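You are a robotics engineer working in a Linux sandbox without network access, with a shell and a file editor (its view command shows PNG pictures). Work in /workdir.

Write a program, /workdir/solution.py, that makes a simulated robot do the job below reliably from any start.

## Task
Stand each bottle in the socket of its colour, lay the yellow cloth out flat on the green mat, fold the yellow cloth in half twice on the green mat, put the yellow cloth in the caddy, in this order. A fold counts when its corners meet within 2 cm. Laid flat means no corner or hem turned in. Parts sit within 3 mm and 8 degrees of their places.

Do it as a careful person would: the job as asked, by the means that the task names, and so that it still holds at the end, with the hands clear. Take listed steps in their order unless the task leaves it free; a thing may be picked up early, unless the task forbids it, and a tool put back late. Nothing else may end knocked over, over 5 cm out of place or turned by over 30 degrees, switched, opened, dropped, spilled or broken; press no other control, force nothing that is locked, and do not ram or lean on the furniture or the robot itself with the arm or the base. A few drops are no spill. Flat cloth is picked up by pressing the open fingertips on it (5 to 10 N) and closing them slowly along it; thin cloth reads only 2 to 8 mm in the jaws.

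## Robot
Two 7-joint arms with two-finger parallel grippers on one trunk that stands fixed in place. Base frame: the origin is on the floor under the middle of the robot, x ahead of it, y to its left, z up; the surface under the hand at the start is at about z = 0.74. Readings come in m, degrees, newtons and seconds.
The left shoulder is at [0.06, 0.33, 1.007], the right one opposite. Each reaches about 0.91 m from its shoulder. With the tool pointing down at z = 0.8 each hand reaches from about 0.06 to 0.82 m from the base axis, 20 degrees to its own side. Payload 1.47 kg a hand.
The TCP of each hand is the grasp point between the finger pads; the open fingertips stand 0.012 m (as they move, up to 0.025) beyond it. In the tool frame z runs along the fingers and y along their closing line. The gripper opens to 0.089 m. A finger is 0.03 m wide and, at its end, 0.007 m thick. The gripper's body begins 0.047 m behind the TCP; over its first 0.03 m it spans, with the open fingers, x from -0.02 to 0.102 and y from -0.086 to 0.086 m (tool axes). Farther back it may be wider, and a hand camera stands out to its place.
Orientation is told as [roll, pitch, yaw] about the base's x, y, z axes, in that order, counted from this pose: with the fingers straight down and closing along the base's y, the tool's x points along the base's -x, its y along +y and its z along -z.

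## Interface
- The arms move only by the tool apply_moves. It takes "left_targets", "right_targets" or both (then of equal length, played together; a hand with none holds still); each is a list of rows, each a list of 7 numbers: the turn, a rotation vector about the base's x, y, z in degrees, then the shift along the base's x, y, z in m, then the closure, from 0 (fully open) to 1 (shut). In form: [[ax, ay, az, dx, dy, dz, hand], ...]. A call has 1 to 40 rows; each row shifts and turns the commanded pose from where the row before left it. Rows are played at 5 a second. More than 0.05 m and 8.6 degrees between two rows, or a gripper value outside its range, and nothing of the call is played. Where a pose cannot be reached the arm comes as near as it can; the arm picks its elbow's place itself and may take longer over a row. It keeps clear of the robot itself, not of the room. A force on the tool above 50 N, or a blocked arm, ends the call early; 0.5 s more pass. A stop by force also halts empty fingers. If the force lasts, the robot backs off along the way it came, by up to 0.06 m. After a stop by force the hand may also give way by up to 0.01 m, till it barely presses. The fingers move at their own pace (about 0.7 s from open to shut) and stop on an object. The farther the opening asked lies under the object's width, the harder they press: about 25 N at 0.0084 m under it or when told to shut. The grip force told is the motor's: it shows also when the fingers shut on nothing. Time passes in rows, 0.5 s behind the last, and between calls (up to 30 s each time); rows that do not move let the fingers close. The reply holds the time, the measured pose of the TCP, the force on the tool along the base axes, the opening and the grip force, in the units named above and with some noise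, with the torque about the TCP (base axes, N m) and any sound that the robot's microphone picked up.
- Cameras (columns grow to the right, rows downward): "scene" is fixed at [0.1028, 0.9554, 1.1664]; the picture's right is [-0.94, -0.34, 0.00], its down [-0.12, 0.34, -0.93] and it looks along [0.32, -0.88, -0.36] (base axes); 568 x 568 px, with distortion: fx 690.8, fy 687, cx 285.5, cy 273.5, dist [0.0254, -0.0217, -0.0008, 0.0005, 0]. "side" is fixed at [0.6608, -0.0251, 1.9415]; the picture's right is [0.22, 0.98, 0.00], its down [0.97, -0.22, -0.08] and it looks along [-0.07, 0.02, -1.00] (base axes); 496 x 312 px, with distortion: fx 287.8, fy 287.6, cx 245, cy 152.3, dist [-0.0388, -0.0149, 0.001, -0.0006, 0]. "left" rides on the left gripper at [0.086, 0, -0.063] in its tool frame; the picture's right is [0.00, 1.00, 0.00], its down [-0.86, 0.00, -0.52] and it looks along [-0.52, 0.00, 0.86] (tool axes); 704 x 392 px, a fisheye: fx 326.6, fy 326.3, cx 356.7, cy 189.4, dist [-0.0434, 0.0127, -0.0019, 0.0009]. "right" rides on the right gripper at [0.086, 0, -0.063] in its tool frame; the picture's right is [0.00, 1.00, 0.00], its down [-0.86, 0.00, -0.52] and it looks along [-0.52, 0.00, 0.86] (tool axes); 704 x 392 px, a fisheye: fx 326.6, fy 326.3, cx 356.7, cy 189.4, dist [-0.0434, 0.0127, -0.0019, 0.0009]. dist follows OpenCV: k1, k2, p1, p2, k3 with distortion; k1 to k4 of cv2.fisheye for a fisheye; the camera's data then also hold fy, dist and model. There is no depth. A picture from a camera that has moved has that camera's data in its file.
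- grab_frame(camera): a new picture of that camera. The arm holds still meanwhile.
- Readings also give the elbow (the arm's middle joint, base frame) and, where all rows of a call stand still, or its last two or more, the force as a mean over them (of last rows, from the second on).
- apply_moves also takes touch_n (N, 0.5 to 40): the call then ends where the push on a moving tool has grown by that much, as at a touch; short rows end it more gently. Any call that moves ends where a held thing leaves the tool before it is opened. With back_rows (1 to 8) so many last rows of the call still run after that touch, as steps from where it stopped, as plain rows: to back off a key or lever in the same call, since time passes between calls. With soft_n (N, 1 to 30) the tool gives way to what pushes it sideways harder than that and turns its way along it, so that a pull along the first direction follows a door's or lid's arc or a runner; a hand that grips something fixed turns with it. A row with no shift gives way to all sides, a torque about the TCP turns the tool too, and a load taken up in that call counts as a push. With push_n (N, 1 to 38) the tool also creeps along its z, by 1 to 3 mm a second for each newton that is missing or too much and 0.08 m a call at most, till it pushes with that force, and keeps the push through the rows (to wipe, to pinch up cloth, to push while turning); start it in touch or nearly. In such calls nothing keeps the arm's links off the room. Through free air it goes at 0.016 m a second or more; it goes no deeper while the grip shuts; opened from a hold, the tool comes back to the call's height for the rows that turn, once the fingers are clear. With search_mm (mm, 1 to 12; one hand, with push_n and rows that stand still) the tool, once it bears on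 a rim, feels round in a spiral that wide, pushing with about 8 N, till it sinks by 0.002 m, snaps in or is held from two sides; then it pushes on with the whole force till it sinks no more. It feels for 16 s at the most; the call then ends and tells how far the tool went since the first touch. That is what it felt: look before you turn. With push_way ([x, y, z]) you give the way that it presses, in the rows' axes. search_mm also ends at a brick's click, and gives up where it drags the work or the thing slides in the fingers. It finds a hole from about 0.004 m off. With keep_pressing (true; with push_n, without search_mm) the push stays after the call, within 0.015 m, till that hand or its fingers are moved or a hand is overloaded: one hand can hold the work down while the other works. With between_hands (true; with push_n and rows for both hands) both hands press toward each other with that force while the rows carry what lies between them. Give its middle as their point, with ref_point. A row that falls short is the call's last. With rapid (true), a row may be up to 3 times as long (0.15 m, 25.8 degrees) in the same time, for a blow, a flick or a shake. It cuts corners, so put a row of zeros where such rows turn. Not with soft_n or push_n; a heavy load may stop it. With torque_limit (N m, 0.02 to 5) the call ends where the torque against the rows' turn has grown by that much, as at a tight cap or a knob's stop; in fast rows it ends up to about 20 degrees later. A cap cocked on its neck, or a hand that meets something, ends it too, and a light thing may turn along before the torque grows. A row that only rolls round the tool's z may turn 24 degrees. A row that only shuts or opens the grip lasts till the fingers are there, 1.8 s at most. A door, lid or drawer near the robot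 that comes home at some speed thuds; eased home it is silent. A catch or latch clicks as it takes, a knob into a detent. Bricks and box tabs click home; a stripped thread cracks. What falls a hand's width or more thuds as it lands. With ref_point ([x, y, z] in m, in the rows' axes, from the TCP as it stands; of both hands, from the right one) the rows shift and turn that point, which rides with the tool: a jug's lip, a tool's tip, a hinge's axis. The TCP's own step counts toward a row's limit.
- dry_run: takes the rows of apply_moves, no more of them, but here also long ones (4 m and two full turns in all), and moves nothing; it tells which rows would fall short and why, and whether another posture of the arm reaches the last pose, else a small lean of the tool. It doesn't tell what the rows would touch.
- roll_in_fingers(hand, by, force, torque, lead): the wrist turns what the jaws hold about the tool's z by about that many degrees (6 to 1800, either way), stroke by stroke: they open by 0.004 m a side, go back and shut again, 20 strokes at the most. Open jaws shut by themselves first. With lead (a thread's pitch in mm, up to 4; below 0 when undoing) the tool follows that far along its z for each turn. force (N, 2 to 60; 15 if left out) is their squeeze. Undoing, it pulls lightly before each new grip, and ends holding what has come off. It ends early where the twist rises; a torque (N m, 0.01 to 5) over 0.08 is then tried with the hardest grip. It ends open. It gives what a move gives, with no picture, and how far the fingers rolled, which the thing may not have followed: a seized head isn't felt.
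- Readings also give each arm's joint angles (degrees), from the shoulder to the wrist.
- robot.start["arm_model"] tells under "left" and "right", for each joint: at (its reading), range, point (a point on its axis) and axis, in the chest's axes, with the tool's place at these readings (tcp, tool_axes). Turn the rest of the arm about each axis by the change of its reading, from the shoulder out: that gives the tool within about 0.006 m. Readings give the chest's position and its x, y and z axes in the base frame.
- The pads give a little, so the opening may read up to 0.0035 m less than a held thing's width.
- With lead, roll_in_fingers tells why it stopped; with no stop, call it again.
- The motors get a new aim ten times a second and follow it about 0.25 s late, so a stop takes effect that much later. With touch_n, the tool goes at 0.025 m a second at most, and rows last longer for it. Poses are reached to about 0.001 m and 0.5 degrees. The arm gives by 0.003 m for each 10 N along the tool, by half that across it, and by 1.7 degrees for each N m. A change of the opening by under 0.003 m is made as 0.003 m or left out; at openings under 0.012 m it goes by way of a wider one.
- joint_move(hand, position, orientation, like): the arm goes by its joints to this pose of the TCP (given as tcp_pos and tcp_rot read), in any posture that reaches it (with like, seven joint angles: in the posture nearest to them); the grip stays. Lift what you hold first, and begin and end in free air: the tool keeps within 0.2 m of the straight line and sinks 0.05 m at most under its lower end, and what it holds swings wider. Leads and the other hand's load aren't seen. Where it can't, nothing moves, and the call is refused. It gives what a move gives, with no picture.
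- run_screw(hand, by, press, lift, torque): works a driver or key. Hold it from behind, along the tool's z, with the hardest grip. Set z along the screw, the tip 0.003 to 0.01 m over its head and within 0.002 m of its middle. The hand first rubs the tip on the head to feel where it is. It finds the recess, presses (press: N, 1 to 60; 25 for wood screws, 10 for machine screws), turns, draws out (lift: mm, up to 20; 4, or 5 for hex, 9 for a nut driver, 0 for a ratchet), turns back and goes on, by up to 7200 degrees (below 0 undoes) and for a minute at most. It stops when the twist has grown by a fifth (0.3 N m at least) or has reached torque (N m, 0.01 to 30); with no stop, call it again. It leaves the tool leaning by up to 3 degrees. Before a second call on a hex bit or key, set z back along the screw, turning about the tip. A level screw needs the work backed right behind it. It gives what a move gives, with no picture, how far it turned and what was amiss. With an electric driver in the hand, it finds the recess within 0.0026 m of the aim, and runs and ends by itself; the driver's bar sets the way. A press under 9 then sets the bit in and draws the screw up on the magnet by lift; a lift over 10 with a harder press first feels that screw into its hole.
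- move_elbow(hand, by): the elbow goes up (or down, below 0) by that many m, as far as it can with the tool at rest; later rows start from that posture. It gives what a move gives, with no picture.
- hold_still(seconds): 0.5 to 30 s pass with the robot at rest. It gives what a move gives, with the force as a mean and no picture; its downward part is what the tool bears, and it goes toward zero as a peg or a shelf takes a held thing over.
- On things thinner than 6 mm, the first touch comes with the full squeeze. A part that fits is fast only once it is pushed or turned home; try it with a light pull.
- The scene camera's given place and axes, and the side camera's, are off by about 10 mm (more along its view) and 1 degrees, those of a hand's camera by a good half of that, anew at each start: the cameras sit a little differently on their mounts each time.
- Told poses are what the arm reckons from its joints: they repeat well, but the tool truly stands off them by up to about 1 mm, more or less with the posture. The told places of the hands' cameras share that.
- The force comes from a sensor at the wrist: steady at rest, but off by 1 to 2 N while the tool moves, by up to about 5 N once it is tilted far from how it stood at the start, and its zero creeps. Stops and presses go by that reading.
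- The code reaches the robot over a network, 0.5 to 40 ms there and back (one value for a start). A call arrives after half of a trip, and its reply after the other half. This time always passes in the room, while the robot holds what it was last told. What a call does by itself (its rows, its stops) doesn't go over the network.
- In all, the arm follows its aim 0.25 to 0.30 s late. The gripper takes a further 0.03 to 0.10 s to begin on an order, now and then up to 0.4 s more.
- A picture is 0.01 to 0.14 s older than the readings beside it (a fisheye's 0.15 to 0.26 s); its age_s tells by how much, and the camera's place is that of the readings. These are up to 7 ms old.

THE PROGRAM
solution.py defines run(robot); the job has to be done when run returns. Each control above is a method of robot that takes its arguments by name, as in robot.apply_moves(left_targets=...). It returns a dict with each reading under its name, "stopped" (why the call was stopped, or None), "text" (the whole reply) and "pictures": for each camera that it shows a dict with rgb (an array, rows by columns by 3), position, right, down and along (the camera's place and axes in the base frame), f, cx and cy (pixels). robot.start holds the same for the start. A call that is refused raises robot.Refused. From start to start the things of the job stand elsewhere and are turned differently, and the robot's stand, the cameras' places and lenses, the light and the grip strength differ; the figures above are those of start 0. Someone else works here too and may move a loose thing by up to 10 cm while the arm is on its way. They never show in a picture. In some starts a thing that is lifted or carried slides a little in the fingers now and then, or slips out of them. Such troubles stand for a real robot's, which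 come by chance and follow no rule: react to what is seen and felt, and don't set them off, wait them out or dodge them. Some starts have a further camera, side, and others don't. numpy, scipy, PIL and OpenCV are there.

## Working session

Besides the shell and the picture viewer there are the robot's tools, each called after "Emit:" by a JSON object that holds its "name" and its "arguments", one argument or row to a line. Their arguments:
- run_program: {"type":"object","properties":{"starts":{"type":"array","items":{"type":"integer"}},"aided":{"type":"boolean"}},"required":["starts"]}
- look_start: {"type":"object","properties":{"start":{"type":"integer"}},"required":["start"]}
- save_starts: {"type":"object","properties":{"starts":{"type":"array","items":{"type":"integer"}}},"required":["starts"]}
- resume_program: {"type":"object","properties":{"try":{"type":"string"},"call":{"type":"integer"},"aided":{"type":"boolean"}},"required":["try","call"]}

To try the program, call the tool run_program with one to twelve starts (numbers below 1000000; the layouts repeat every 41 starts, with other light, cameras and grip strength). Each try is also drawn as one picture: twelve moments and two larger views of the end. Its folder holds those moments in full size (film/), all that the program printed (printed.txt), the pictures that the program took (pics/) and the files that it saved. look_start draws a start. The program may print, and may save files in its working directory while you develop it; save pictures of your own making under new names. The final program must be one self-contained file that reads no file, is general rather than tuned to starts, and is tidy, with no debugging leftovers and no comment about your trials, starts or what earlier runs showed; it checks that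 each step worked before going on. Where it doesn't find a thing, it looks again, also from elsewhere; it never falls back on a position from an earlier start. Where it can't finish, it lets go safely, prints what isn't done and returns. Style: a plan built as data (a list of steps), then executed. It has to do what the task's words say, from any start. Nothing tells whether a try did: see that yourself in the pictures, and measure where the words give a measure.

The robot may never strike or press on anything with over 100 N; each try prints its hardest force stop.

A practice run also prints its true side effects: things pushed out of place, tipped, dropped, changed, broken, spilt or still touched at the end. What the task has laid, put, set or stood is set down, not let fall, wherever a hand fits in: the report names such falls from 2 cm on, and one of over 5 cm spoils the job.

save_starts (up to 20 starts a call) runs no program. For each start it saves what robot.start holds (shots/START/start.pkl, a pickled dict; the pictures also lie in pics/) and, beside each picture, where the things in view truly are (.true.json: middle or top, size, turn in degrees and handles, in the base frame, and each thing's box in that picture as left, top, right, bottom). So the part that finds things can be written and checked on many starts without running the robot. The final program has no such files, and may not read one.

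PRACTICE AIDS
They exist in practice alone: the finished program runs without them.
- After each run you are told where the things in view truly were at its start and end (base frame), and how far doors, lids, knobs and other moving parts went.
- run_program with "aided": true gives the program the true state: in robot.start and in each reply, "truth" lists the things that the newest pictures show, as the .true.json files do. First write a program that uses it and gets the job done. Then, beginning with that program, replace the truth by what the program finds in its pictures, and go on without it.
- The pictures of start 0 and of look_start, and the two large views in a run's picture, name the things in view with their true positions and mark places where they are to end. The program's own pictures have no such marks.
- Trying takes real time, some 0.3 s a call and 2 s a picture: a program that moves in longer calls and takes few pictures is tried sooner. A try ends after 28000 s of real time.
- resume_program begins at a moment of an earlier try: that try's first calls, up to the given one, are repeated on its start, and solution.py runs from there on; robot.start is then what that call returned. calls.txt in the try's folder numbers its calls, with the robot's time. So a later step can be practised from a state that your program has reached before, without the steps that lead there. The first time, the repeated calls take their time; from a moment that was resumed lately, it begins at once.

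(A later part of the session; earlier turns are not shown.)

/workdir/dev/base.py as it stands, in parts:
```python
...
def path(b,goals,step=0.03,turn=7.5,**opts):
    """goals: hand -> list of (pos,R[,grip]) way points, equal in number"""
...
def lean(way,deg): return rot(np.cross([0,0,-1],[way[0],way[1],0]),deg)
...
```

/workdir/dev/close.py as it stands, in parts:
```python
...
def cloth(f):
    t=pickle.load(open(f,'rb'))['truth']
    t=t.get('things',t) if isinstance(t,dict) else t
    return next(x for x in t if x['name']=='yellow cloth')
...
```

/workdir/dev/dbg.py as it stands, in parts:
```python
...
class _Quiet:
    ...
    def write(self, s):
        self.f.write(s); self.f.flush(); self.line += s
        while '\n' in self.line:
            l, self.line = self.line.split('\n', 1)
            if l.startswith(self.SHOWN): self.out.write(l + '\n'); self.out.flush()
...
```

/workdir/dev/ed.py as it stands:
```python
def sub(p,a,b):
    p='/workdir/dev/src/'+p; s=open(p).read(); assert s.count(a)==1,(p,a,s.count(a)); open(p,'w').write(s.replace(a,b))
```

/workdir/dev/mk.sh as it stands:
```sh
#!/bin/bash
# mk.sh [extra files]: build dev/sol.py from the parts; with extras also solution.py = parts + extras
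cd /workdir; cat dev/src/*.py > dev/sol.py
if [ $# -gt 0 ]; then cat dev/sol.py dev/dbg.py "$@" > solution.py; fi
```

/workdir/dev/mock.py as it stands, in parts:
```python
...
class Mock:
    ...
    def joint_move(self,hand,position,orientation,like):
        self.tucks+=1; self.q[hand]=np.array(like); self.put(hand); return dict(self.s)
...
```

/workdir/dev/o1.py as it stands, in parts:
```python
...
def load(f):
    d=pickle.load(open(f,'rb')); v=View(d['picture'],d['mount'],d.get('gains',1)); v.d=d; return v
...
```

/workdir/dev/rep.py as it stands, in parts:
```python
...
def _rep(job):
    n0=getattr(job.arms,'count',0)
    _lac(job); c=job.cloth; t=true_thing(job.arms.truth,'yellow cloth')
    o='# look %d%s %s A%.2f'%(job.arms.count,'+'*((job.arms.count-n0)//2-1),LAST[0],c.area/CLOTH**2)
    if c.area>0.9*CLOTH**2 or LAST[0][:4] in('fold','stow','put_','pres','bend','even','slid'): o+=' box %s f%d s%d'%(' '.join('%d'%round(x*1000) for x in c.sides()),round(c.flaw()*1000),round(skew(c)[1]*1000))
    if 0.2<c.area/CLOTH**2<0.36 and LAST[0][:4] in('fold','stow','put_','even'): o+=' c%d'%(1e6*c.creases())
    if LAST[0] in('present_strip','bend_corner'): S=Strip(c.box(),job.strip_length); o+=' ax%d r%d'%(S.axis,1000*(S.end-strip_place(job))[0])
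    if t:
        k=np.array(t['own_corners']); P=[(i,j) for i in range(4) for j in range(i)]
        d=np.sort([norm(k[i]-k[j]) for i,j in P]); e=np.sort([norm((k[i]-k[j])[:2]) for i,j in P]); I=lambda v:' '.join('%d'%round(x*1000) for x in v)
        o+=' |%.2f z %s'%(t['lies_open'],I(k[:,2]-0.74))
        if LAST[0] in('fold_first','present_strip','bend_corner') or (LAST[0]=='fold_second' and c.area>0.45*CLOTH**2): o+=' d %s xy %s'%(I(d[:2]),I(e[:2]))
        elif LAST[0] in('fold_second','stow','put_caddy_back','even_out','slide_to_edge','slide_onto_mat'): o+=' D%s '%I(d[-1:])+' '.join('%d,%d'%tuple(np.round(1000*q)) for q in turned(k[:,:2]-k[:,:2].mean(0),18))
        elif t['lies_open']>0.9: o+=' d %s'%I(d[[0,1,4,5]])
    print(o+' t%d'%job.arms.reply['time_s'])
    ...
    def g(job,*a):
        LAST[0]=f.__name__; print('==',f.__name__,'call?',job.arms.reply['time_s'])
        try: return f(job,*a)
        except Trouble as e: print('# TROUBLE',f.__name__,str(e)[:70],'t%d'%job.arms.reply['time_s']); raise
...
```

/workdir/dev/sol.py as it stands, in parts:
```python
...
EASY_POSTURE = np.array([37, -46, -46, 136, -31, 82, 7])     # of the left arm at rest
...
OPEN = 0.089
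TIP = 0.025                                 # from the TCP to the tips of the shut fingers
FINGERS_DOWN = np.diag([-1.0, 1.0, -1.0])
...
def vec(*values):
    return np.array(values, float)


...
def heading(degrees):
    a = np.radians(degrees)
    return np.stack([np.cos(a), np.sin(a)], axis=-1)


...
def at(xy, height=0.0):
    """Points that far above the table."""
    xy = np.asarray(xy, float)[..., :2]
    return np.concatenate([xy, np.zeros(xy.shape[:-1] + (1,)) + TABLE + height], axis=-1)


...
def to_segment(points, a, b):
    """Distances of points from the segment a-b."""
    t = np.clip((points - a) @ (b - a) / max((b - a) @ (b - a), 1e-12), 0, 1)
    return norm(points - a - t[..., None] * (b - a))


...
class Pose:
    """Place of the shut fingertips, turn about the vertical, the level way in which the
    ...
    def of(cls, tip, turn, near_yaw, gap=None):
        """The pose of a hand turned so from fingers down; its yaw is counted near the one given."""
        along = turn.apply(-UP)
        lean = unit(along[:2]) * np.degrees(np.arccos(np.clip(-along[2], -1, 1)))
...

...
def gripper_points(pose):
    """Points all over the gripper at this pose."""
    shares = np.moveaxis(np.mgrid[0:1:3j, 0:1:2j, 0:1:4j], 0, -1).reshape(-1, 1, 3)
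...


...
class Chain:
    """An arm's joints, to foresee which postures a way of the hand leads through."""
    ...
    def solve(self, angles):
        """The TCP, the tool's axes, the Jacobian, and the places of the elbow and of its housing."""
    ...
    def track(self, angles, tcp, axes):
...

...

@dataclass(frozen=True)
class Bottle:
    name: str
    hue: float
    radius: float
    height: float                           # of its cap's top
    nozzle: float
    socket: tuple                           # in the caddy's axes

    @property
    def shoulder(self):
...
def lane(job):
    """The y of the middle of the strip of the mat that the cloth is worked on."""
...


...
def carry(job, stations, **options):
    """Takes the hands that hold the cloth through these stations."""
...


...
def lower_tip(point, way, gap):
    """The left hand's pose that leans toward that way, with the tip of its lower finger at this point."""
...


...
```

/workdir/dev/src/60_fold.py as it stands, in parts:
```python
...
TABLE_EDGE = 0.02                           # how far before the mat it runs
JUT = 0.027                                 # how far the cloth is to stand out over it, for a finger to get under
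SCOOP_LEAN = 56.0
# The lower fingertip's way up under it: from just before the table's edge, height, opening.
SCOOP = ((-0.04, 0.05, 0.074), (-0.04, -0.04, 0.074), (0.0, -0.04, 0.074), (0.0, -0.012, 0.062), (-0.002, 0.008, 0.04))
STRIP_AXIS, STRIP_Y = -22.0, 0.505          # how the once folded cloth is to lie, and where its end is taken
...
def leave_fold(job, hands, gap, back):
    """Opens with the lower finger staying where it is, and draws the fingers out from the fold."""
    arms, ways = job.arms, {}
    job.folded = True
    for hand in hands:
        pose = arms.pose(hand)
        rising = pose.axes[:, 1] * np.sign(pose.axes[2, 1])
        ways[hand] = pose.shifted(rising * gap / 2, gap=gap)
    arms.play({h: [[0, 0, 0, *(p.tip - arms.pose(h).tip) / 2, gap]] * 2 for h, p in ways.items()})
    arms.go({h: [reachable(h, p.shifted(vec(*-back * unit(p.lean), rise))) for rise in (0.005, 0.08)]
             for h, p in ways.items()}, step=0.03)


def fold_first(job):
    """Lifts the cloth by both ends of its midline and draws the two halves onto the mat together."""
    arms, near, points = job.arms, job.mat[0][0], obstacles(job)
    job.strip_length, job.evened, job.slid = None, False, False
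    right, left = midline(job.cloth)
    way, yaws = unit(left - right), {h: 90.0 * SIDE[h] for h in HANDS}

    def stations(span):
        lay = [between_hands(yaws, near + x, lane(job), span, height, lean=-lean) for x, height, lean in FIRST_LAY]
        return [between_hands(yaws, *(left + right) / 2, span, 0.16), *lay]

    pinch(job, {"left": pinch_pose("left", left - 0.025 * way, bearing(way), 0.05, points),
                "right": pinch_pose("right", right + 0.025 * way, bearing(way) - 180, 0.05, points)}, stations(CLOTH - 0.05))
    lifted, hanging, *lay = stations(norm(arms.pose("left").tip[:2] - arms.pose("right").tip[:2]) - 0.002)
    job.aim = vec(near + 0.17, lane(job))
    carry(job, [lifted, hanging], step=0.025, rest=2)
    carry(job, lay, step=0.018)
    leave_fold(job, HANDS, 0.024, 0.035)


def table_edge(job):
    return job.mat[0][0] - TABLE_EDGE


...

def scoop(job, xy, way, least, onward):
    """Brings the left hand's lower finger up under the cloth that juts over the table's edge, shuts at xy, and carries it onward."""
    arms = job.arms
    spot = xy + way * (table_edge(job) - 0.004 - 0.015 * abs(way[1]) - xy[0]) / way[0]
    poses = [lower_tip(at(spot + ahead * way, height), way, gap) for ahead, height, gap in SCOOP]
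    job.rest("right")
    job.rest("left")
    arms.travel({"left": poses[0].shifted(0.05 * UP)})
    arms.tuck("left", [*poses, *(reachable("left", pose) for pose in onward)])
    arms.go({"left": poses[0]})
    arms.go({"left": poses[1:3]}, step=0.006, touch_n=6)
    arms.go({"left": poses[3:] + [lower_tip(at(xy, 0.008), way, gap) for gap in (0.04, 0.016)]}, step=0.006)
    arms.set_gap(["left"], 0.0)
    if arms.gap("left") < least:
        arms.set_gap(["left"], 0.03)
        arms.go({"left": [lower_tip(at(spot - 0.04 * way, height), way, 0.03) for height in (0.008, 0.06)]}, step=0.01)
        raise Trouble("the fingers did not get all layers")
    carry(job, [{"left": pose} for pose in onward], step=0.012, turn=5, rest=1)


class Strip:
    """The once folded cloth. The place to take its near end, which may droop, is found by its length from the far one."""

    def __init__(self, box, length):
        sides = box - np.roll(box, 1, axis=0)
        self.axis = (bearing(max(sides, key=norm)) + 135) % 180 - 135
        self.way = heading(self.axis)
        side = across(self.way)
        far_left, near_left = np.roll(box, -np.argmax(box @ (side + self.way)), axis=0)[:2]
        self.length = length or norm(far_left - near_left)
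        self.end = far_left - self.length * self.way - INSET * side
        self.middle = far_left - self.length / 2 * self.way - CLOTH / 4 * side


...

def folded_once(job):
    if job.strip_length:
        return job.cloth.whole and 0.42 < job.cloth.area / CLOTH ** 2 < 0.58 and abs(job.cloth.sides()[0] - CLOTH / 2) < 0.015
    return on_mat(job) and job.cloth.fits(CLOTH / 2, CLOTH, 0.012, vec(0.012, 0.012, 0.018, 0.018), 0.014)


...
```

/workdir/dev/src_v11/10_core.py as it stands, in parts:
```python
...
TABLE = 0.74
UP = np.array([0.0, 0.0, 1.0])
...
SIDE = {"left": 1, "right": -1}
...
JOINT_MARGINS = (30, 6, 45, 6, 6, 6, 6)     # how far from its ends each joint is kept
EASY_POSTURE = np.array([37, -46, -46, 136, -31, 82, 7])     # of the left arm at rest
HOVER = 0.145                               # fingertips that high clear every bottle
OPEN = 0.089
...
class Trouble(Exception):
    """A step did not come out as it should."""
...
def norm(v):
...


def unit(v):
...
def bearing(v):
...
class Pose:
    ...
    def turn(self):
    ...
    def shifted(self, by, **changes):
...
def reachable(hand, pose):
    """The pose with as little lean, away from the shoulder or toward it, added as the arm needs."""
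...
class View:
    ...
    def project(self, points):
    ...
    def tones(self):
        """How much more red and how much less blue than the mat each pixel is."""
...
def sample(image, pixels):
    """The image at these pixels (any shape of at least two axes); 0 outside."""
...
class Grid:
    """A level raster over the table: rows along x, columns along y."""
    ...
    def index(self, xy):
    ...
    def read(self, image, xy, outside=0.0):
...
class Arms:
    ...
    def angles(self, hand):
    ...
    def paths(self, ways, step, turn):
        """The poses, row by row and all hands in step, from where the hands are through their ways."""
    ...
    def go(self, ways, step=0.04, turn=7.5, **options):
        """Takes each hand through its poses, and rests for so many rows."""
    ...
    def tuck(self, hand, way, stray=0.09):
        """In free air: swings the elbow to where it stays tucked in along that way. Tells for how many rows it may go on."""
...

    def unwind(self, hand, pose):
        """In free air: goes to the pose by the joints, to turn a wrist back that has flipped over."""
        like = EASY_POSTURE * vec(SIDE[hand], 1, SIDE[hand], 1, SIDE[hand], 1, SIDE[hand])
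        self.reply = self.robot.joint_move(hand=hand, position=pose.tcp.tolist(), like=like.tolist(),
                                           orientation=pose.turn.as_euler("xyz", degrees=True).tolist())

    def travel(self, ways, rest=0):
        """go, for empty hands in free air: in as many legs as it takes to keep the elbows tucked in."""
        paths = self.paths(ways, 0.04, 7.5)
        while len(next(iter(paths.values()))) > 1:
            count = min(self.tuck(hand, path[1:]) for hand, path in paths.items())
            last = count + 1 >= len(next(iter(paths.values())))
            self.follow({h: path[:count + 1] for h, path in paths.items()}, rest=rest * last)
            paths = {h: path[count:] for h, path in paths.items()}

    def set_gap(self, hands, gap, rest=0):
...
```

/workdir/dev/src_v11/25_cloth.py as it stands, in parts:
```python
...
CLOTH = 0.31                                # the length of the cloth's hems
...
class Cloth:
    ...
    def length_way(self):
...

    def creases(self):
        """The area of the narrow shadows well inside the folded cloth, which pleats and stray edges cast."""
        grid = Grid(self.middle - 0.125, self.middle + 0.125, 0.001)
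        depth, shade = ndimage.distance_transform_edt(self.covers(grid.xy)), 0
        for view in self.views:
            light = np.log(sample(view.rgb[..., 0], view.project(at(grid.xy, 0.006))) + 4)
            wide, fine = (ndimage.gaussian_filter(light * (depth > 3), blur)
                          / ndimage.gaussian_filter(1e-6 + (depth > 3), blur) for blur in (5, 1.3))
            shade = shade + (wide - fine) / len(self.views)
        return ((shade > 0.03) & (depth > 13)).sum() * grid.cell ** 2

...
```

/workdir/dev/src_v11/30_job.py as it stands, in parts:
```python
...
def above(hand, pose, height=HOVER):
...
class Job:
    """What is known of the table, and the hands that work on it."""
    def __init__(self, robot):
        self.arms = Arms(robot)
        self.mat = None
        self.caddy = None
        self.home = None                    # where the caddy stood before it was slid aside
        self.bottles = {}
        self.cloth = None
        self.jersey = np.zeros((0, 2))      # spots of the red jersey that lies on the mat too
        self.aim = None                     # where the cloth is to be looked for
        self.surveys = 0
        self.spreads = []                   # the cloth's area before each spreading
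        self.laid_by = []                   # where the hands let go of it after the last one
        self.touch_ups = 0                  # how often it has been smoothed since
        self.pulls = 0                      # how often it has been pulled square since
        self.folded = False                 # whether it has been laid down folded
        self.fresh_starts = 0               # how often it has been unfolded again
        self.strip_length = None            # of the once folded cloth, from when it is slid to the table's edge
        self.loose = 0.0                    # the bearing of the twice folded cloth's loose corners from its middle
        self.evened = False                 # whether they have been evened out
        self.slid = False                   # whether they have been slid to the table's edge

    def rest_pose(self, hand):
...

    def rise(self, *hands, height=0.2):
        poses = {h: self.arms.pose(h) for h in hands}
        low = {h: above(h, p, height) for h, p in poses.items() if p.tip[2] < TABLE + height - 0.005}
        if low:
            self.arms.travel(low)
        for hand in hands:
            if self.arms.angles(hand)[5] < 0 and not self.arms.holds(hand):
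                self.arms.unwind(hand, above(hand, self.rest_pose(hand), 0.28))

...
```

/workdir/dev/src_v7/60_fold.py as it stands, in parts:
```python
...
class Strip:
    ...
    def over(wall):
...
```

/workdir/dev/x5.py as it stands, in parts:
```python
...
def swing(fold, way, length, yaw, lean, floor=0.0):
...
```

```bash
cd /workdir/dev; cp -r src src_v12; diff src_v10/60_fold.py src/60_fold.py | head -90; for s in 224 225 239; do echo == $s; grep -n -A12 "== fold_second" ../runs/161_start$s/log.txt | head -16 | cut -c1-230; done; ls ../shots | head -3; cat ed.py
```

```text
5,6c5,7
< # The ways of the fingertips that pull two hanging halves over the front edge onto the mat: x from it, height, lean.
< FIRST_LAY = ((-0.05, 0.16, 0), (-0.05, 0.06, 0), (0.01, 0.04, 20), (0.07, 0.025, 35), (0.195, 0.016, 40))
---
> # The ways of the fingertips that draw two hanging halves onto the mat: x from its near edge, height, lean.
> # Toward the robot, so that the far corners, which curl up from being held, come to lie inside the second fold.
> FIRST_LAY = ((0.32, 0.16, 5), (0.29, 0.128, 15), (0.235, 0.08, 25), (0.18, 0.04, 30), (0.095, 0.016, 34))
12,17c13,16
< STRIP_AXIS, STRIP_Y = -15.0, 0.513          # how the once folded cloth lies, and where its open corner juts out
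< INSET, FLAP = 0.05, 0.03                    # from its open side and from its end to the fingertips that take it
< # The fingertips' way that bends a corner up against the table: from where they took it, height, lean.
< BEND = ((0.002, 0.01, 30), (0.004, 0.005, 0), (0.005, 0.004, -22))
< # Their way that lays the strip's end over: the angle at which the lifted half stands, lean.
< SECOND_LAY = ((165, 52), (140, 40), (115, 22), (90, 0), (60, -22), (35, -36), (15, -44), (0, -44))
---
> STRIP_AXIS, STRIP_Y = -22.0, 0.505          # how the once folded cloth is to lie, and where its end is taken
> INSET, FLAP = 0.06, 0.028                   # from its open side and from its end to the fingertips that take it
> # Their way that lays that end over: the angle at which the lifted half stands, lean.
> SECOND_LAY = ((165, 52), (140, 40), (115, 22), (90, 0), (60, -22), (35, -34), (15, -40), (0, -40))
43c42
<     """Lifts the cloth by both ends of its midline and pulls the two halves onto the mat together."""
---
>     """Lifts the cloth by both ends of its midline and draws the two halves onto the mat together."""
45c44
<     job.strip_length, job.bent, job.evened, job.slid = None, False, False, False
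---
>     job.strip_length, job.evened, job.slid = None, False, False
47c46,51
<     way = unit(left - right)
---
>     way, yaws = unit(left - right), {h: 90.0 * SIDE[h] for h in HANDS}
> 
>     def stations(span):
>         lay = [between_hands(yaws, near + x, lane(job), span, height, lean=-lean) for x, height, lean in FIRST_LAY]
>         return [between_hands(yaws, *(left + right) / 2, span, 0.16), *lay]
> 
49,54c53,57
<                 "right": pinch_pose("right", right + 0.025 * way, bearing(way) - 180, 0.05, points)})
<     span = norm(arms.pose("left").tip[:2] - arms.pose("right").tip[:2]) - 0.002
<     yaws = {h: 90.0 * SIDE[h] for h in HANDS}
<     carry(job, [between_hands(yaws, *(left + right) / 2, span, 0.16)], step=0.025)
<     job.aim = vec(near + 0.12, lane(job))
<     carry(job, [between_hands(yaws, near + x, lane(job), span, height, lean=lean) for x, height, lean in FIRST_LAY], step=0.025)
---
>                 "right": pinch_pose("right", right + 0.025 * way, bearing(way) - 180, 0.05, points)}, stations(CLOTH - 0.05))
>     lifted, hanging, *lay = stations(norm(arms.pose("left").tip[:2] - arms.pose("right").tip[:2]) - 0.002)
>     job.aim = vec(near + 0.17, lane(job))
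>     carry(job, [lifted, hanging], step=0.025, rest=2)
>     carry(job, lay, step=0.018)
86c89
<     job.rise("left")
---
>     job.rest("left")
101c104
<     """The once folded cloth. Its near end, which may droop, is found by its length from the far one."""
---
>     """The once folded cloth. The place to take its near end, which may droop, is found by its length from the far one."""
105c108
<         self.axis = (bearing(max(sides, key=norm)) + 60) % 180 - 60
---
>         self.axis = (bearing(max(sides, key=norm)) + 135) % 180 - 135
107,108c110,111
<         self.side = across(self.way)
<         far_left, near_left = np.roll(box, -np.argmax(box @ (self.side + self.way)), axis=0)[:2]
---
>         side = across(self.way)
>         far_left, near_left = np.roll(box, -np.argmax(box @ (side + self.way)), axis=0)[:2]
110,111c113,114
<         self.corner = far_left - self.length * self.way
<         self.middle = self.corner + self.length / 2 * self.way - CLOTH / 4 * self.side
---
>         self.end = far_left - self.length * self.way - INSET * side
>         self.middle = far_left - self.length / 2 * self.way - CLOTH / 4 * side
122c125
<     goal = strip_place(job) + turned(strip.middle - strip.corner, swing)
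---
>     goal = strip_place(job) + turned(strip.middle - strip.end, swing)
128,142c131
<     return folded_once(job) and abs(strip.axis - STRIP_AXIS) < 5 and (abs(strip.corner - strip_place(job)) < (0.0055, 0.015)).all()
< 
< 
< def bend_corner(job):
<     """Bends the jutting corner up. It comes to lie on top and the other way round, and would else curl away from the others."""
<     strip = Strip(job.cloth.box(), job.strip_length)
<     way = heading(strip.axis - 20)
<     xy = strip.corner + 0.033 * way - 0.004 * across(way)
<     scoop(job, xy, way, 0.0005, [Pose(at(xy + ahead * way, height), bearing(way) + 270, lean * way) for ahead, height, lean in BEND])
<     leave_fold(job, ["left"], 0.024, 0.015)
<     job.bent = True
< 
== 224
236:== fold_second call? 448.4
237-   . n14 t453.0 r4 r[0.2708, -0.3199, 1.0005] y-180 l[-0.0, -0.0] F[0.0, 0.1, 0.9] g88.7 b[-0.39  1.22] p[-0.4   1.22] 
238-   . n3 t454.4 r1 l[0.3523, 0.4876, 0.9997] y180 l[6.0, -0.0] F[-0.3, 0.2, 0.3] g70.5 b[0.43 1.25] p[0.44 1.25] 
239-   . tuck left [-140.0, 58.0, 133.0, 136.0, -39.0, 86.0, 9.0] [-122.0, 76.0, 132.0, 134.0, -52.0, 102.0, 22.0] [[-0.06, 0.58, 1.11], [-0.1, 0.54, 1.18]] t455.7 r1 
240-   . n1 t457.0 r1 l[0.3596, 0.4594, 0.9798] y180 l[0.0, -0.0] F[-0.5, 0.0, 0.3] g88.7 b[0.54 1.21] p[0.54 1.2 ] 
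241-   . n3 t458.4 r1 l[0.3202, 0.4704, 0.9507] y197 l[13.0, -5.0] F[0.2, -0.5, 0.1] g84.7 b[0.51 1.12] p[0.51 1.12] 
242-   . tuck left [-137.0, 88.0, 130.0, 149.0, -53.0, 94.0, 36.0] [-148.0, 76.0, 131.0, 151.0, -45.0, 83.0, 28.0] [[-0.15, 0.51, 1.11], [-0.17, 0.45, 1.18]] t459.7 r1 
243-   . n2 t461.2 r1 l[0.2939, 0.4771, 0.932] y208 l[22.0, -8.0] F[1.4, -1.2, 0.1] g82.1 b[0.41 1.12] p[0.41 1.12] 
244-   . tuck left [-162.0, 89.0, 127.0, 160.0, -47.0, 80.0, 30.0] [-166.0, 84.0, 128.0, 160.0, -43.0, 75.0, 26.0] [[-0.21, 0.44, 1.07], [-0.22, 0.38, 1.14]] t462.3 r1 
245-   . n1 t463.3 r1 l[0.281, 0.4805, 0.9222] y214 l[26.0, -10.0] F[1.6, -1.5, 0.0] g82.1 b[0.37 1.1 ] p[0.35 1.12] 
246-   . tuck left [-172.0, 93.0, 123.0, 163.0, -46.0, 77.0, 28.0] [-174.0, 88.0, 124.0, 164.0, -43.0, 73.0, 25.0] [[-0.23, 0.4, 1.04], [-0.23, 0.35, 1.12]] t464.3 r1 
247-   . n1 t465.1 r1 l[0.2681, 0.4836, 0.9122] y220 l[31.0, -12.0] F[2.0, -1.8, 0.3] g82.1 b[0.36 1.03] p[0.32 1.1 ] 
248-   . tuck left [-176.0, 106.0, 116.0, 165.0, -52.0, 84.0, 32.0] [-175.0, 107.0, 116.0, 165.0, -52.0, 84.0, 32.0] [[-0.22, 0.4, 0.94], [-0.25, 0.36, 1.03]] t466.1 r2 
--
266:== fold_second call? 483.2
267-   . tuck right [-63.0, -43.0, 104.0, 72.0, 25.0, 80.0, 51.0] [-62.0, -48.0, 98.0, 71.0, 32.0, 82.0, 47.0] [[0.0, -0.11, 1.2], [0.04, -0.16, 1.27]] t484.9 r2 
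== 225
274:== fold_second call? 544.2
275-   . tuck right [-86.0, -40.0, 128.0, 60.0, 13.0, 78.0, 52.0] [-81.0, -47.0, 110.0, 59.0, 29.0, 82.0, 45.0] [[0.07, -0.1, 1.19], [0.11, -0.15, 1.26]] t545.9 r1 
276-   . n3 t547.2 r1 r[0.3921, 0.1183, 1.0485] y-180 l[18.0, 0.0] F[-1.4, 0.0, 0.0] g28.4 b[-0.24  1.31] p[-0.24  1.31] 
277-   . n12 t550.1 r2 r[0.2696, -0.3203, 0.999] y-180 l[0.0, 0.0] F[-1.7, 1.0, 0.2] g88.4 b[-0.37  1.22] p[-0.37  1.23] 
278-   . tuck left [-137.0, 58.0, 126.0, 124.0, -44.0, 75.0, 1.0] [-128.0, 70.0, 127.0, 123.0, -54.0, 85.0, 8.0] [[-0.07, 0.56, 1.14], [-0.1, 0.51, 1.21]] t552.0 r1 
279-   . n4 t553.5 r1 l[0.3593, 0.4599, 0.9798] y180 l[0.0, 0.0] F[-0.3, 0.3, 0.0] g88.7 b[0.49 1.24] p[0.49 1.24] 
280-   . tuck left [-126.0, 62.0, 129.0, 134.0, -44.0, 93.0, 20.0] [-121.0, 68.0, 128.0, 134.0, -48.0, 98.0, 24.0] [[-0.04, 0.57, 1.15], [-0.07, 0.52, 1.22]] t554.6 r1 
281-   . n4 t556.5 r1 l[0.3389, 0.4739, 0.9417] y203 l[17.0, -7.0] F[-0.2, 0.0, 0.0] g84.1 b[0.5  1.13] p[0.5  1.13] 
282-   . tuck left [-142.0, 87.0, 126.0, 151.0, -54.0, 85.0, 38.0] [-146.0, 80.0, 126.0, 152.0, -50.0, 79.0, 34.0] [[-0.15, 0.52, 1.09], [-0.17, 0.47, 1.16]] t557.5 r1 
283-   . n3 t558.9 r1 l[0.3236, 0.4844, 0.9132] y220 l[30.0, -12.0] F[-0.2, 0.1, -0.2] g80.9 b[0.42 1.1 ] p[0.42 1.1 ] 
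284-   . tuck left [-164.0, 93.0, 115.0, 162.0, -55.0, 70.0, 38.0] [-168.0, 86.0, 116.0, 163.0, -49.0, 64.0, 34.0] [[-0.21, 0.44, 1.05], [-0.22, 0.4, 1.14]] t560.0 r1 
285-   . n1 t561.2 r1 l[0.3179, 0.4876, 0.9036] y226 l[34.0, -14.0] F[-0.1, 0.0, -0.2] g78.0 b[0.38 1.12] p[0.38 1.12] 
286-   . n1 t562.1 r1 l[0.313, 0.4918, 0.8939] y231 l[39.0, -16.0] F[-0.3, 0.1, -0.4] g78.0 b[0.39 1.03] p[0.36 1.11] 
--
303:== fold_second call? 578.6
304-   . n11 t581.8 r3 r[0.314, -0.1725, 1.0156] y-180 l[6.0, 1.0] F[-1.4, 0.6, 0.0] g68.4 b[-0.41  1.27] p[-0.4   1.27] 
== 239
229:== fold_second call? 464.2
230-   . tuck right [-84.0, -42.0, 121.0, 60.0, 19.0, 80.0, 49.0] [-81.0, -47.0, 111.0, 59.0, 28.0, 82.0, 45.0] [[0.07, -0.1, 1.19], [0.12, -0.15, 1.26]] t465.7 r1 
231-   . n3 t467.3 r1 r[0.3904, 0.1197, 1.0478] y-180 l[18.0, 0.0] F[-0.5, -0.2, 0.0] g28.7 b[-0.24  1.31] p[-0.24  1.31] 
232-   . n12 t471.1 r3 r[0.2704, -0.32, 1.0006] y-180 l[-0.0, -0.0] F[0.0, -0.1, 0.3] g88.8 b[-0.37  1.23] p[-0.38  1.22] 
233-   . tuck left [-135.0, 61.0, 126.0, 124.0, -46.0, 77.0, 2.0] [-126.0, 72.0, 128.0, 122.0, -56.0, 88.0, 9.0] [[-0.06, 0.57, 1.13], [-0.1, 0.52, 1.2]] t472.1 r1 
234-   . n4 t473.5 r1 l[0.3598, 0.4596, 0.9801] y180 l[-0.0, 0.0] F[0.2, 0.3, 0.2] g88.4 b[0.5  1.23] p[0.5  1.23] 
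235-   . n4 t475.1 r1 l[0.3401, 0.4736, 0.9422] y203 l[18.0, -7.0] F[0.0, 0.1, 0.0] g85.5 b[0.48 1.15] p[0.48 1.15] 
236-   . n2 t476.2 r1 l[0.3311, 0.4804, 0.923] y214 l[26.0, -10.0] F[0.1, 0.6, -0.1] g81.2 b[0.45 1.11] p[0.45 1.1 ] 
237-   . tuck left [-156.0, 92.0, 119.0, 159.0, -55.0, 75.0, 39.0] [-160.0, 85.0, 120.0, 160.0, -50.0, 68.0, 35.0] [[-0.2, 0.47, 1.06], [-0.21, 0.42, 1.14]] t477.3 r1 
238-   . n1 t478.0 r1 l[0.3263, 0.4841, 0.9136] y220 l[31.0, -12.0] F[0.1, 0.2, 0.0] g81.2 b[0.41 1.12] p[0.41 1.12] 
239-   . n1 t479.5 r1 l[0.321, 0.4875, 0.9038] y226 l[35.0, -14.0] F[0.1, 0.0, -0.1] g77.9 b[0.39 1.11] p[0.39 1.11] 
240-   . n1 t480.5 r1 l[0.3165, 0.4909, 0.8946] y232 l[40.0, -15.0] F[0.5, 0.6, -0.3] g77.9 b[0.39 1.04] p[0.37 1.09] 
241-   . tuck left [-176.0, 102.0, 101.0, 166.0, -60.0, 68.0, 40.0] [-176.0, 102.0, 101.0, 166.0, -60.0, 68.0, 40.0] [[-0.22, 0.4, 0.95], [-0.25, 0.39, 1.04]] t481.4 r1 
--
258:== fold_second call? 497.9
259-   . n12 t501.5 r2 r[0.3021, -0.2098, 1.0114] y-180 l[5.0, 0.0] F[0.2, 0.2, -0.1] g73.9 b[-0.41  1.26] p[-0.4   1.26] 
0
1
10
def sub(p,a,b):
    p='/workdir/dev/src/'+p; s=open(p).read(); assert s.count(a)==1,(p,a,s.count(a)); open(p,'w').write(s.replace(a,b))
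```

```bash
cd /workdir/dev; ./mk.sh; cat > js.py <<'E'
import pickle,numpy as np
from sol import *
np.set_printoptions(suppress=True,precision=2,linewidth=200)
S=pickle.load(open('../shots/0/start.pkl','rb')); ch=Chain('left',S['arm_model']['left'],S['chest position'])
print(ch.range.tolist())
def ik(like,p):
    q=np.array(like,float)
    for _ in range(8): q=ch.track(q,p.tcp,p.axes)
    return q
def chk(a,b):
    ta,tb=ch.solve(a)[0],ch.solve(b)[0]; st=[];lo=[];el=[];zs=[];ys=[]
    for t in np.linspace(0,1,21):
        tcp,ax,_,e=ch.solve(a+t*(b-a)); turn=Rotation.from_matrix(ax@FINGERS_DOWN)
        p=Pose.of(tcp+TIP*ax[:,2],turn,0,0.08); g=gripper_points(p)
        st.append(to_segment(tcp[None],ta,tb)[0]); lo.append(g[:,2].min()); zs.append(tcp[2]); el.append(e); ys.append(g[:,1].min())
    el=np.array(el)
    return 'stray %.2f sink %.3f lowest %.2f ymin %.2f elbow y<%.2f z>%.2f x>%.2f'%(max(st),min(ta[2],tb[2])-min(zs),min(lo),min(ys),el[...,1].max(),el[...,2].min(),el[...,0].min())
rest=Pose(vec(.36,.46,.98),180,vec(0,0),OPEN)
SP=[-87,-23,-3,166,52,73,-54]
starts={'m1':[-140,58,133,136,-39,86,9],'m2':[-122,76,132,134,-52,102,22],'m3':[-160,35,140,136,-20,80,0],'easy':EASY_POSTURE,'n1':[-20,-45,10,136,10,70,-10],'n2':[70,-25,-70,136,-40,82,20]}
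for k,q in starts.items():
    q=ik(q,rest); print(k,q.round(),'to easy:',chk(q,ik(EASY_POSTURE,rest)))
    for n in (.24,.34):
        for h in (.12,.2):
            w=heading(-22); p=lower_tip(at(vec(n-.03,.505)-.04*w,h),w,.074); g=ik(SP,p)
            print('   ',n,h,g.round(),chk(q,g))
E
python3 js.py
```

```text
[[-175.0, 175.0], [-116.0, 118.0], [-175.0, 175.0], [-3.0, 181.0], [-175.0, 175.0], [-95.0, 178.0], [-175.0, 175.0]]
m1 [-136.   52.  131.  135.  -36.   86.   12.] to easy: stray 0.17 sink 0.168 lowest 0.80 ymin 0.29 elbow y<0.51 z>1.21 x>-0.07
    0.24 0.12 [-94. -23. -10. 162.  40.  82. -55.] stray 0.13 sink 0.074 lowest 0.76 ymin 0.35 elbow y<0.50 z>1.21 x>-0.07
    0.24 0.2 [-93. -35. -12. 156.  38.  93. -43.] stray 0.16 sink 0.135 lowest 0.78 ymin 0.37 elbow y<0.50 z>1.21 x>-0.07
    0.34 0.12 [-81. -24.   2. 164.  60.  72. -48.] stray 0.18 sink 0.080 lowest 0.76 ymin 0.31 elbow y<0.50 z>1.21 x>-0.07
    0.34 0.2 [-83. -36.   1. 159.  55.  83. -35.] stray 0.20 sink 0.140 lowest 0.78 ymin 0.33 elbow y<0.50 z>1.21 x>-0.07
m2 [-117.   71.  128.  133.  -50.  102.   26.] to easy: stray 0.19 sink 0.180 lowest 0.77 ymin 0.24 elbow y<0.59 z>1.13 x>-0.07
    0.24 0.12 [-94. -23. -10. 162.  40.  82. -55.] stray 0.16 sink 0.060 lowest 0.76 ymin 0.32 elbow y<0.59 z>1.13 x>-0.07
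    0.24 0.2 [-93. -35. -12. 156.  38.  93. -43.] stray 0.17 sink 0.124 lowest 0.77 ymin 0.34 elbow y<0.59 z>1.13 x>-0.07
    0.34 0.12 [-81. -24.   2. 164.  60.  72. -48.] stray 0.22 sink 0.070 lowest 0.76 ymin 0.27 elbow y<0.59 z>1.13 x>-0.07
    0.34 0.2 [-83. -36.   1. 159.  55.  83. -35.] stray 0.22 sink 0.124 lowest 0.77 ymin 0.30 elbow y<0.59 z>1.13 x>-0.07
m3 [-158.   38.  144.  137.  -22.   76.   -2.] to easy: stray 0.16 sink 0.154 lowest 0.81 ymin 0.30 elbow y<0.47 z>1.24 x>-0.07
    0.24 0.12 [-94. -23. -10. 162.  40.  82. -55.] stray 0.12 sink 0.077 lowest 0.77 ymin 0.37 elbow y<0.43 z>1.26 x>-0.06
    0.24 0.2 [-93. -35. -12. 156.  38.  93. -43.] stray 0.16 sink 0.138 lowest 0.79 ymin 0.37 elbow y<0.43 z>1.26 x>-0.06
    0.34 0.12 [-81. -24.   2. 164.  60.  72. -48.] stray 0.15 sink 0.084 lowest 0.76 ymin 0.33 elbow y<0.43 z>1.26 x>-0.06
    0.34 0.2 [-83. -36.   1. 159.  55.  83. -35.] stray 0.19 sink 0.147 lowest 0.78 ymin 0.35 elbow y<0.43 z>1.26 x>-0.06
easy [ 37. -46. -45. 136. -31.  82.   7.] to easy: stray 0.00 sink 0.000 lowest 0.98 ymin 0.37 elbow y<0.47 z>1.24 x>-0.07
    0.24 0.12 [-94. -23. -10. 162.  40.  82. -55.] stray 0.02 sink 0.000 lowest 0.84 ymin 0.37 elbow y<0.47 z>1.24 x>-0.10
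    0.24 0.2 [-93. -35. -12. 156.  38.  93. -43.] stray 0.03 sink 0.003 lowest 0.92 ymin 0.37 elbow y<0.47 z>1.24 x>-0.11
    0.34 0.12 [-81. -24.   2. 164.  60.  72. -48.] stray 0.06 sink 0.000 lowest 0.84 ymin 0.37 elbow y<0.47 z>1.24 x>-0.09
    0.34 0.2 [-83. -36.   1. 159.  55.  83. -35.] stray 0.06 sink 0.000 lowest 0.92 ymin 0.37 elbow y<0.47 z>1.24 x>-0.11
n1 [-24. -29.   0. 138.   0.  71. -24.] to easy: stray 0.03 sink 0.000 lowest 0.98 ymin 0.36 elbow y<0.47 z>1.24 x>-0.08
    0.24 0.12 [-94. -23. -10. 162.  40.  82. -55.] stray 0.02 sink 0.000 lowest 0.84 ymin 0.37 elbow y<0.29 z>1.29 x>-0.03
    0.24 0.2 [-93. -35. -12. 156.  38.  93. -43.] stray 0.02 sink 0.016 lowest 0.91 ymin 0.37 elbow y<0.29 z>1.28 x>-0.03
    0.34 0.12 [-81. -24.   2. 164.  60.  72. -48.] stray 0.03 sink 0.000 lowest 0.84 ymin 0.37 elbow y<0.29 z>1.29 x>-0.03
    0.34 0.2 [-83. -36.   1. 159.  55.  83. -35.] stray 0.03 sink 0.014 lowest 0.92 ymin 0.37 elbow y<0.29 z>1.27 x>-0.03
n2 [ 48. -55. -50. 135. -39.  88.  15.] to easy: stray 0.00 sink 0.000 lowest 0.98 ymin 0.37 elbow y<0.52 z>1.20 x>-0.08
    0.24 0.12 [-94. -23. -10. 162.  40.  82. -55.] stray 0.04 sink 0.000 lowest 0.84 ymin 0.37 elbow y<0.52 z>1.20 x>-0.12
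    0.24 0.2 [-93. -35. -12. 156.  38.  93. -43.] stray 0.04 sink -0.000 lowest 0.92 ymin 0.37 elbow y<0.52 z>1.20 x>-0.13
    0.34 0.12 [-81. -24.   2. 164.  60.  72. -48.] stray 0.08 sink 0.000 lowest 0.84 ymin 0.36 elbow y<0.52 z>1.20 x>-0.11
    0.34 0.2 [-83. -36.   1. 159.  55.  83. -35.] stray 0.08 sink 0.000 lowest 0.92 ymin 0.37 elbow y<0.52 z>1.20 x>-0.13
```

```bash
cd /workdir/dev; cat > p1.py <<'E'
from ed import sub
sub('10_core.py','''EASY_POSTURE = np.array([37, -46, -46, 136, -31, 82, 7])     # of the left arm at rest
''','''REST_POSTURE = {"left": (37, -46, -46, 136, -31, 82, 7), "right": (-10, -50, 31, 140, 22, 81, 9)}
LONGEST_LEG = {"left": 40, "right": 6}      # rows, after which the elbow's place is checked anew
''')
sub('10_core.py','''    def unwind(self, hand, pose):
        """In free air: goes to the pose by the joints, to turn a wrist back that has flipped over."""
        like = EASY_POSTURE * vec(SIDE[hand], 1, SIDE[hand], 1, SIDE[hand], 1, SIDE[hand])
        self.reply = self.robot.joint_move(hand=hand, position=pose.tcp.tolist(), like=like.tolist(),
                                           orientation=pose.turn.as_euler("xyz", degrees=True).tolist())
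''','''    def swing(self, hand, pose, posture):
        """In free air: goes to the pose by the joints, and ends as near to that posture as it can."""
        self.reply = self.robot.joint_move(hand=hand, position=pose.tcp.tolist(), like=list(map(float, posture)),
                                           orientation=pose.turn.as_euler("xyz", degrees=True).tolist())
        if self.reply["stopped"]:
            raise Trouble(self.reply["stopped"])
''')
sub('10_core.py','count = min(self.tuck(hand, path[1:]) for hand, path in paths.items())','count = min(min(self.tuck(hand, path[1:]), LONGEST_LEG[hand]) for hand, path in paths.items())')
sub('30_job.py','''        poses = {h: self.arms.pose(h) for h in hands}
        low =''','''        for hand in hands:
            pose = self.arms.pose(hand)
            if norm(pose.lean) > 50 and pose.tip[2] < TABLE + 0.03:
                self.arms.go({hand: pose.shifted(np.append(-0.05 * unit(pose.lean), 0))}, step=0.01)
        poses = {h: self.arms.pose(h) for h in hands}
        low =''')
sub('30_job.py','''    def rise(self, *hands, height=0.2):
''','''    def rise(self, *hands, height=0.2):
        """Takes the hands up: out from under the table's edge first, and with a flipped wrist turned back."""
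''')
sub('30_job.py','self.arms.unwind(hand, above(hand, self.rest_pose(hand), 0.28))','self.arms.swing(hand, above(hand, self.rest_pose(hand), 0.28), REST_POSTURE[hand])')
sub('30_job.py','''        self.strip_length = None  ''','''        self.overhang = 0.0                 # how much nearer than thought the table's edge has been felt
        self.lay = None                     # how the first fold was laid
        self.strip_length = None  ''')
sub('25_cloth.py','''    def creases(self):''','''    def curl(self, corner):
        """The area round this corner that only one of two views shows as cloth, which is large where it stands up."""
        grid = Grid(corner - 0.04, corner + 0.04, 0.001)
        first, second = (ndimage.binary_opening(sample(view.tones()[1], view.project(at(grid.xy, 0.002))) > 0.4) for view in self.views)
        return ((first ^ second) & (norm(grid.xy - corner) < 0.04)).sum() * grid.cell ** 2

    def creases(self):''')
sub('60_fold.py','''# The ways of the fingertips that draw two hanging halves onto the mat: x from its near edge, height, lean.
# Toward the robot, so that the far corners, which curl up from being held, come to lie inside the second fold.
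FIRST_LAY = ((0.32, 0.16, 5), (0.29, 0.128, 15), (0.235, 0.08, 25), (0.18, 0.04, 30), (0.095, 0.016, 34))
''','''@dataclass(frozen=True)
class Lay:
    """A way to draw the cloth's two hanging halves onto the mat."""
    way: tuple                              # of the fingertips: x from the mat's near edge, height, lean back
    axis: float                             # the bearing of the folded strip that has its open side to the left


TOWARD_ROBOT = Lay(((0.32, 0.16, -5), (0.29, 0.128, -15), (0.235, 0.08, -25), (0.18, 0.04, -30), (0.095, 0.016, -34)), -90)
OVER_EDGE = Lay(((-0.05, 0.16, 0), (-0.05, 0.06, 0), (0.01, 0.04, 20), (0.07, 0.025, 35), (0.195, 0.016, 40)), 90)
''')
sub('60_fold.py','''SCOOP_LEAN = 56.0
''','''SCOOP_LEAN, SCOOP_POSTURE = 56.0, (-87, -23, -3, 166, 52, 73, -54)
UPRIGHT = Pose(vec(0.50, 0.42, 0.97), 180.0)            # where the left upper arm stands upright, and can change sides
''')
sub('60_fold.py','''def fold_first(job):
''','''def choose_lay(cloth):
    """The lay that keeps the more curled of the far corners from propping up the top layer."""
    box = cloth.box()
    left, right = (cloth.curl(box[np.argmax(box @ (1, side))]) for side in (1, -1))
    return OVER_EDGE if left > max(right, 0.00015) else TOWARD_ROBOT


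def fold_first(job):
''')
sub('60_fold.py','job.strip_length, job.evened, job.slid = None, False, False','job.lay, job.strip_length, job.evened, job.slid = choose_lay(job.cloth), None, False, False')
sub('60_fold.py','height, lean=-lean) for x, height, lean in FIRST_LAY]','height, lean=lean) for x, height, lean in job.lay.way]')
sub('60_fold.py','job.aim = vec(near + 0.17, lane(job))','job.aim = vec(near + 0.15, lane(job))')
sub('60_fold.py','carry(job, lay, step=0.018)','carry(job, lay, step=0.02)')
sub('60_fold.py','return job.mat[0][0] - TABLE_EDGE\n','return job.mat[0][0] - TABLE_EDGE - job.overhang\n')
s=open('src/60_fold.py').read()
a=s.index('def scoop(job'); b=s.index('    arms.set_gap(["left"], 0.0)')
s=s[:a]+'''def under_edge(job, xy, way):
    """The left hand's poses that bring its lower finger up before the table's edge, on the way to xy."""
    spot = xy + way * (table_edge(job) - 0.005 - 0.015 * abs(way[1]) - xy[0]) / way[0]
    return [lower_tip(at(spot + ahead * way, height), way, gap) for ahead, height, gap in SCOOP]


def scoop(job, xy, way, least, onward):
    """Brings the left hand's lower finger up under the cloth that juts over the table's edge, shuts at xy, and carries it onward."""
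    arms, poses = job.arms, under_edge(job, xy, way)
    job.rest("right")
    job.rest("left")
    if arms.angles("left")[1] > 0:
        arms.swing("left", UPRIGHT, arms.angles("left") * (1, 0, 1, 1, 1, 1, 1))
    arms.swing("left", poses[0].shifted(0.06 * UP), SCOOP_POSTURE)
    arms.tuck("left", [*poses, *(reachable("left", pose) for pose in onward)])
    arms.go({"left": poses[0]})
    for _ in range(4):
        arms.go({"left": poses[1:3]}, step=0.006, touch_n=6)
        arms.go({"left": poses[3:]}, step=0.003, touch_n=6)
        if not arms.touched:
            break
        job.overhang += 0.003
        poses = under_edge(job, xy, way)
    else:
        raise Trouble("the finger did not get past the table's edge")
    arms.go({"left": [lower_tip(at(xy, 0.008), way, gap) for gap in (0.04, 0.016)]}, step=0.006)
'''+s[b:]
open('src/60_fold.py','w').write(s)
sub('60_fold.py','''        arms.go({"left": [lower_tip(at(spot - 0.04 * way, height), way, 0.03) for height in (0.008, 0.06)]}, step=0.01)
''','''        arms.go({"left": [poses[-1].shifted(vec(*-0.04 * way, rise)) for rise in (0.0, 0.05)]}, step=0.01)
''')
sub('60_fold.py','''    def __init__(self, box, length):
        sides = box - np.roll(box, 1, axis=0)
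        self.axis = (bearing(max(sides, key=norm)) + 135) % 180 - 135
''','''    def __init__(self, job):
        box, about = job.cloth.box(), (job.lay.axis + STRIP_AXIS) / 2
        self.axis = (bearing(job.cloth.length_way()) - about + 90) % 180 + about - 90
''')
sub('60_fold.py','self.length = length or norm','self.length = job.strip_length or norm')
s=open('src/60_fold.py').read().replace('Strip(job.cloth.box(), job.strip_length)','Strip(job)'); open('src/60_fold.py','w').write(s)
sub('60_fold.py','''def folded_once(job):
    if job.strip_length:''','''def folded_once(job):
    if not job.folded:
        return False
    if job.strip_length:''')
s=open('rep.py').read().replace('Strip(c.box(),job.strip_length)','Strip(job)')
s=s.replace("    if t:\n        k=np.array(t['own_corners']); P=","    if c.area>0.93*CLOTH**2: b=c.box(); o+=' cu%d,%d'%tuple(1e6*c.curl(b[np.argmax(b@(1,s))]) for s in (1,-1))\n    if LAST[0]=='fold_first': o+=' lay%d'%job.lay.axis\n    if job.overhang: o+=' oh%d'%(1000*job.overhang)\n    if t:\n        k=np.array(t['own_corners']); P=")
open('rep.py','w').write(s)
E
python3 p1.py; grep -n "unwind\|EASY_POSTURE" src/* *.py | cut -c1-120 | head; cat > e7.py <<'E'
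def run(robot):
    job=Job(robot); arms=job.arms; job.rest('right'); job.rest('left')
    for n,m in ((.24,[-136,52,131,135,-36,86,12]),(.34,[-117,71,128,133,-50,102,26]),(.29,[-158,38,144,137,-22,76,-2])):
        job.mat=(vec(n,-.2),vec(n+.54,.55))
        try:
            arms.swing('left',UPRIGHT,vec(*m)*(1,0.1,1,1,1,1,1)); print('# up',arms.angles('left'),arms.reply['time_s'])
            arms.swing('left',job.rest_pose('left'),m); print('# mirrored',arms.angles('left'),arms.reply['time_s'])
            poses=under_edge(job,vec(n-.02,.5),heading(-22))
            arms.swing("left", UPRIGHT, arms.angles("left") * (1, 0, 1, 1, 1, 1, 1)); print('# up',arms.angles('left'),arms.reply['time_s'])
            arms.swing("left", poses[0].shifted(0.06 * UP), SCOOP_POSTURE); print('# sc',arms.angles('left'),arms.reply['time_s'],arms.pose('left'),poses[0])
            job.rest('left')
        except (Trouble,robot.Refused) as e: print('# FAIL',e)
E
./mk.sh dev/e7.py
```

```text
js.py:20:starts={'m1':[-140,58,133,136,-39,86,9],'m2':[-122,76,132,134,-52,102,22],'m3':[-160,35,140,136,-20,80,0],'easy
js.py:22:    q=ik(q,rest); print(k,q.round(),'to easy:',chk(q,ik(EASY_POSTURE,rest)))
p1.py:2:sub('10_core.py','''EASY_POSTURE = np.array([37, -46, -46, 136, -31, 82, 7])     # of the left arm at rest
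p1.py:6:sub('10_core.py','''    def unwind(self, hand, pose):
p1.py:8:        like = EASY_POSTURE * vec(SIDE[hand], 1, SIDE[hand], 1, SIDE[hand], 1, SIDE[hand])
p1.py:30:sub('30_job.py','self.arms.unwind(hand, above(hand, self.rest_pose(hand), 0.28))','self.arms.swing(hand, above(
sol.py:24:EASY_POSTURE = np.array([37, -46, -46, 136, -31, 82, 7])     # of the left arm at rest
sol.py:480:    def unwind(self, hand, pose):
sol.py:482:        like = EASY_POSTURE * vec(SIDE[hand], 1, SIDE[hand], 1, SIDE[hand], 1, SIDE[hand])
sol.py:954:                self.arms.unwind(hand, above(hand, self.rest_pose(hand), 0.28))
```

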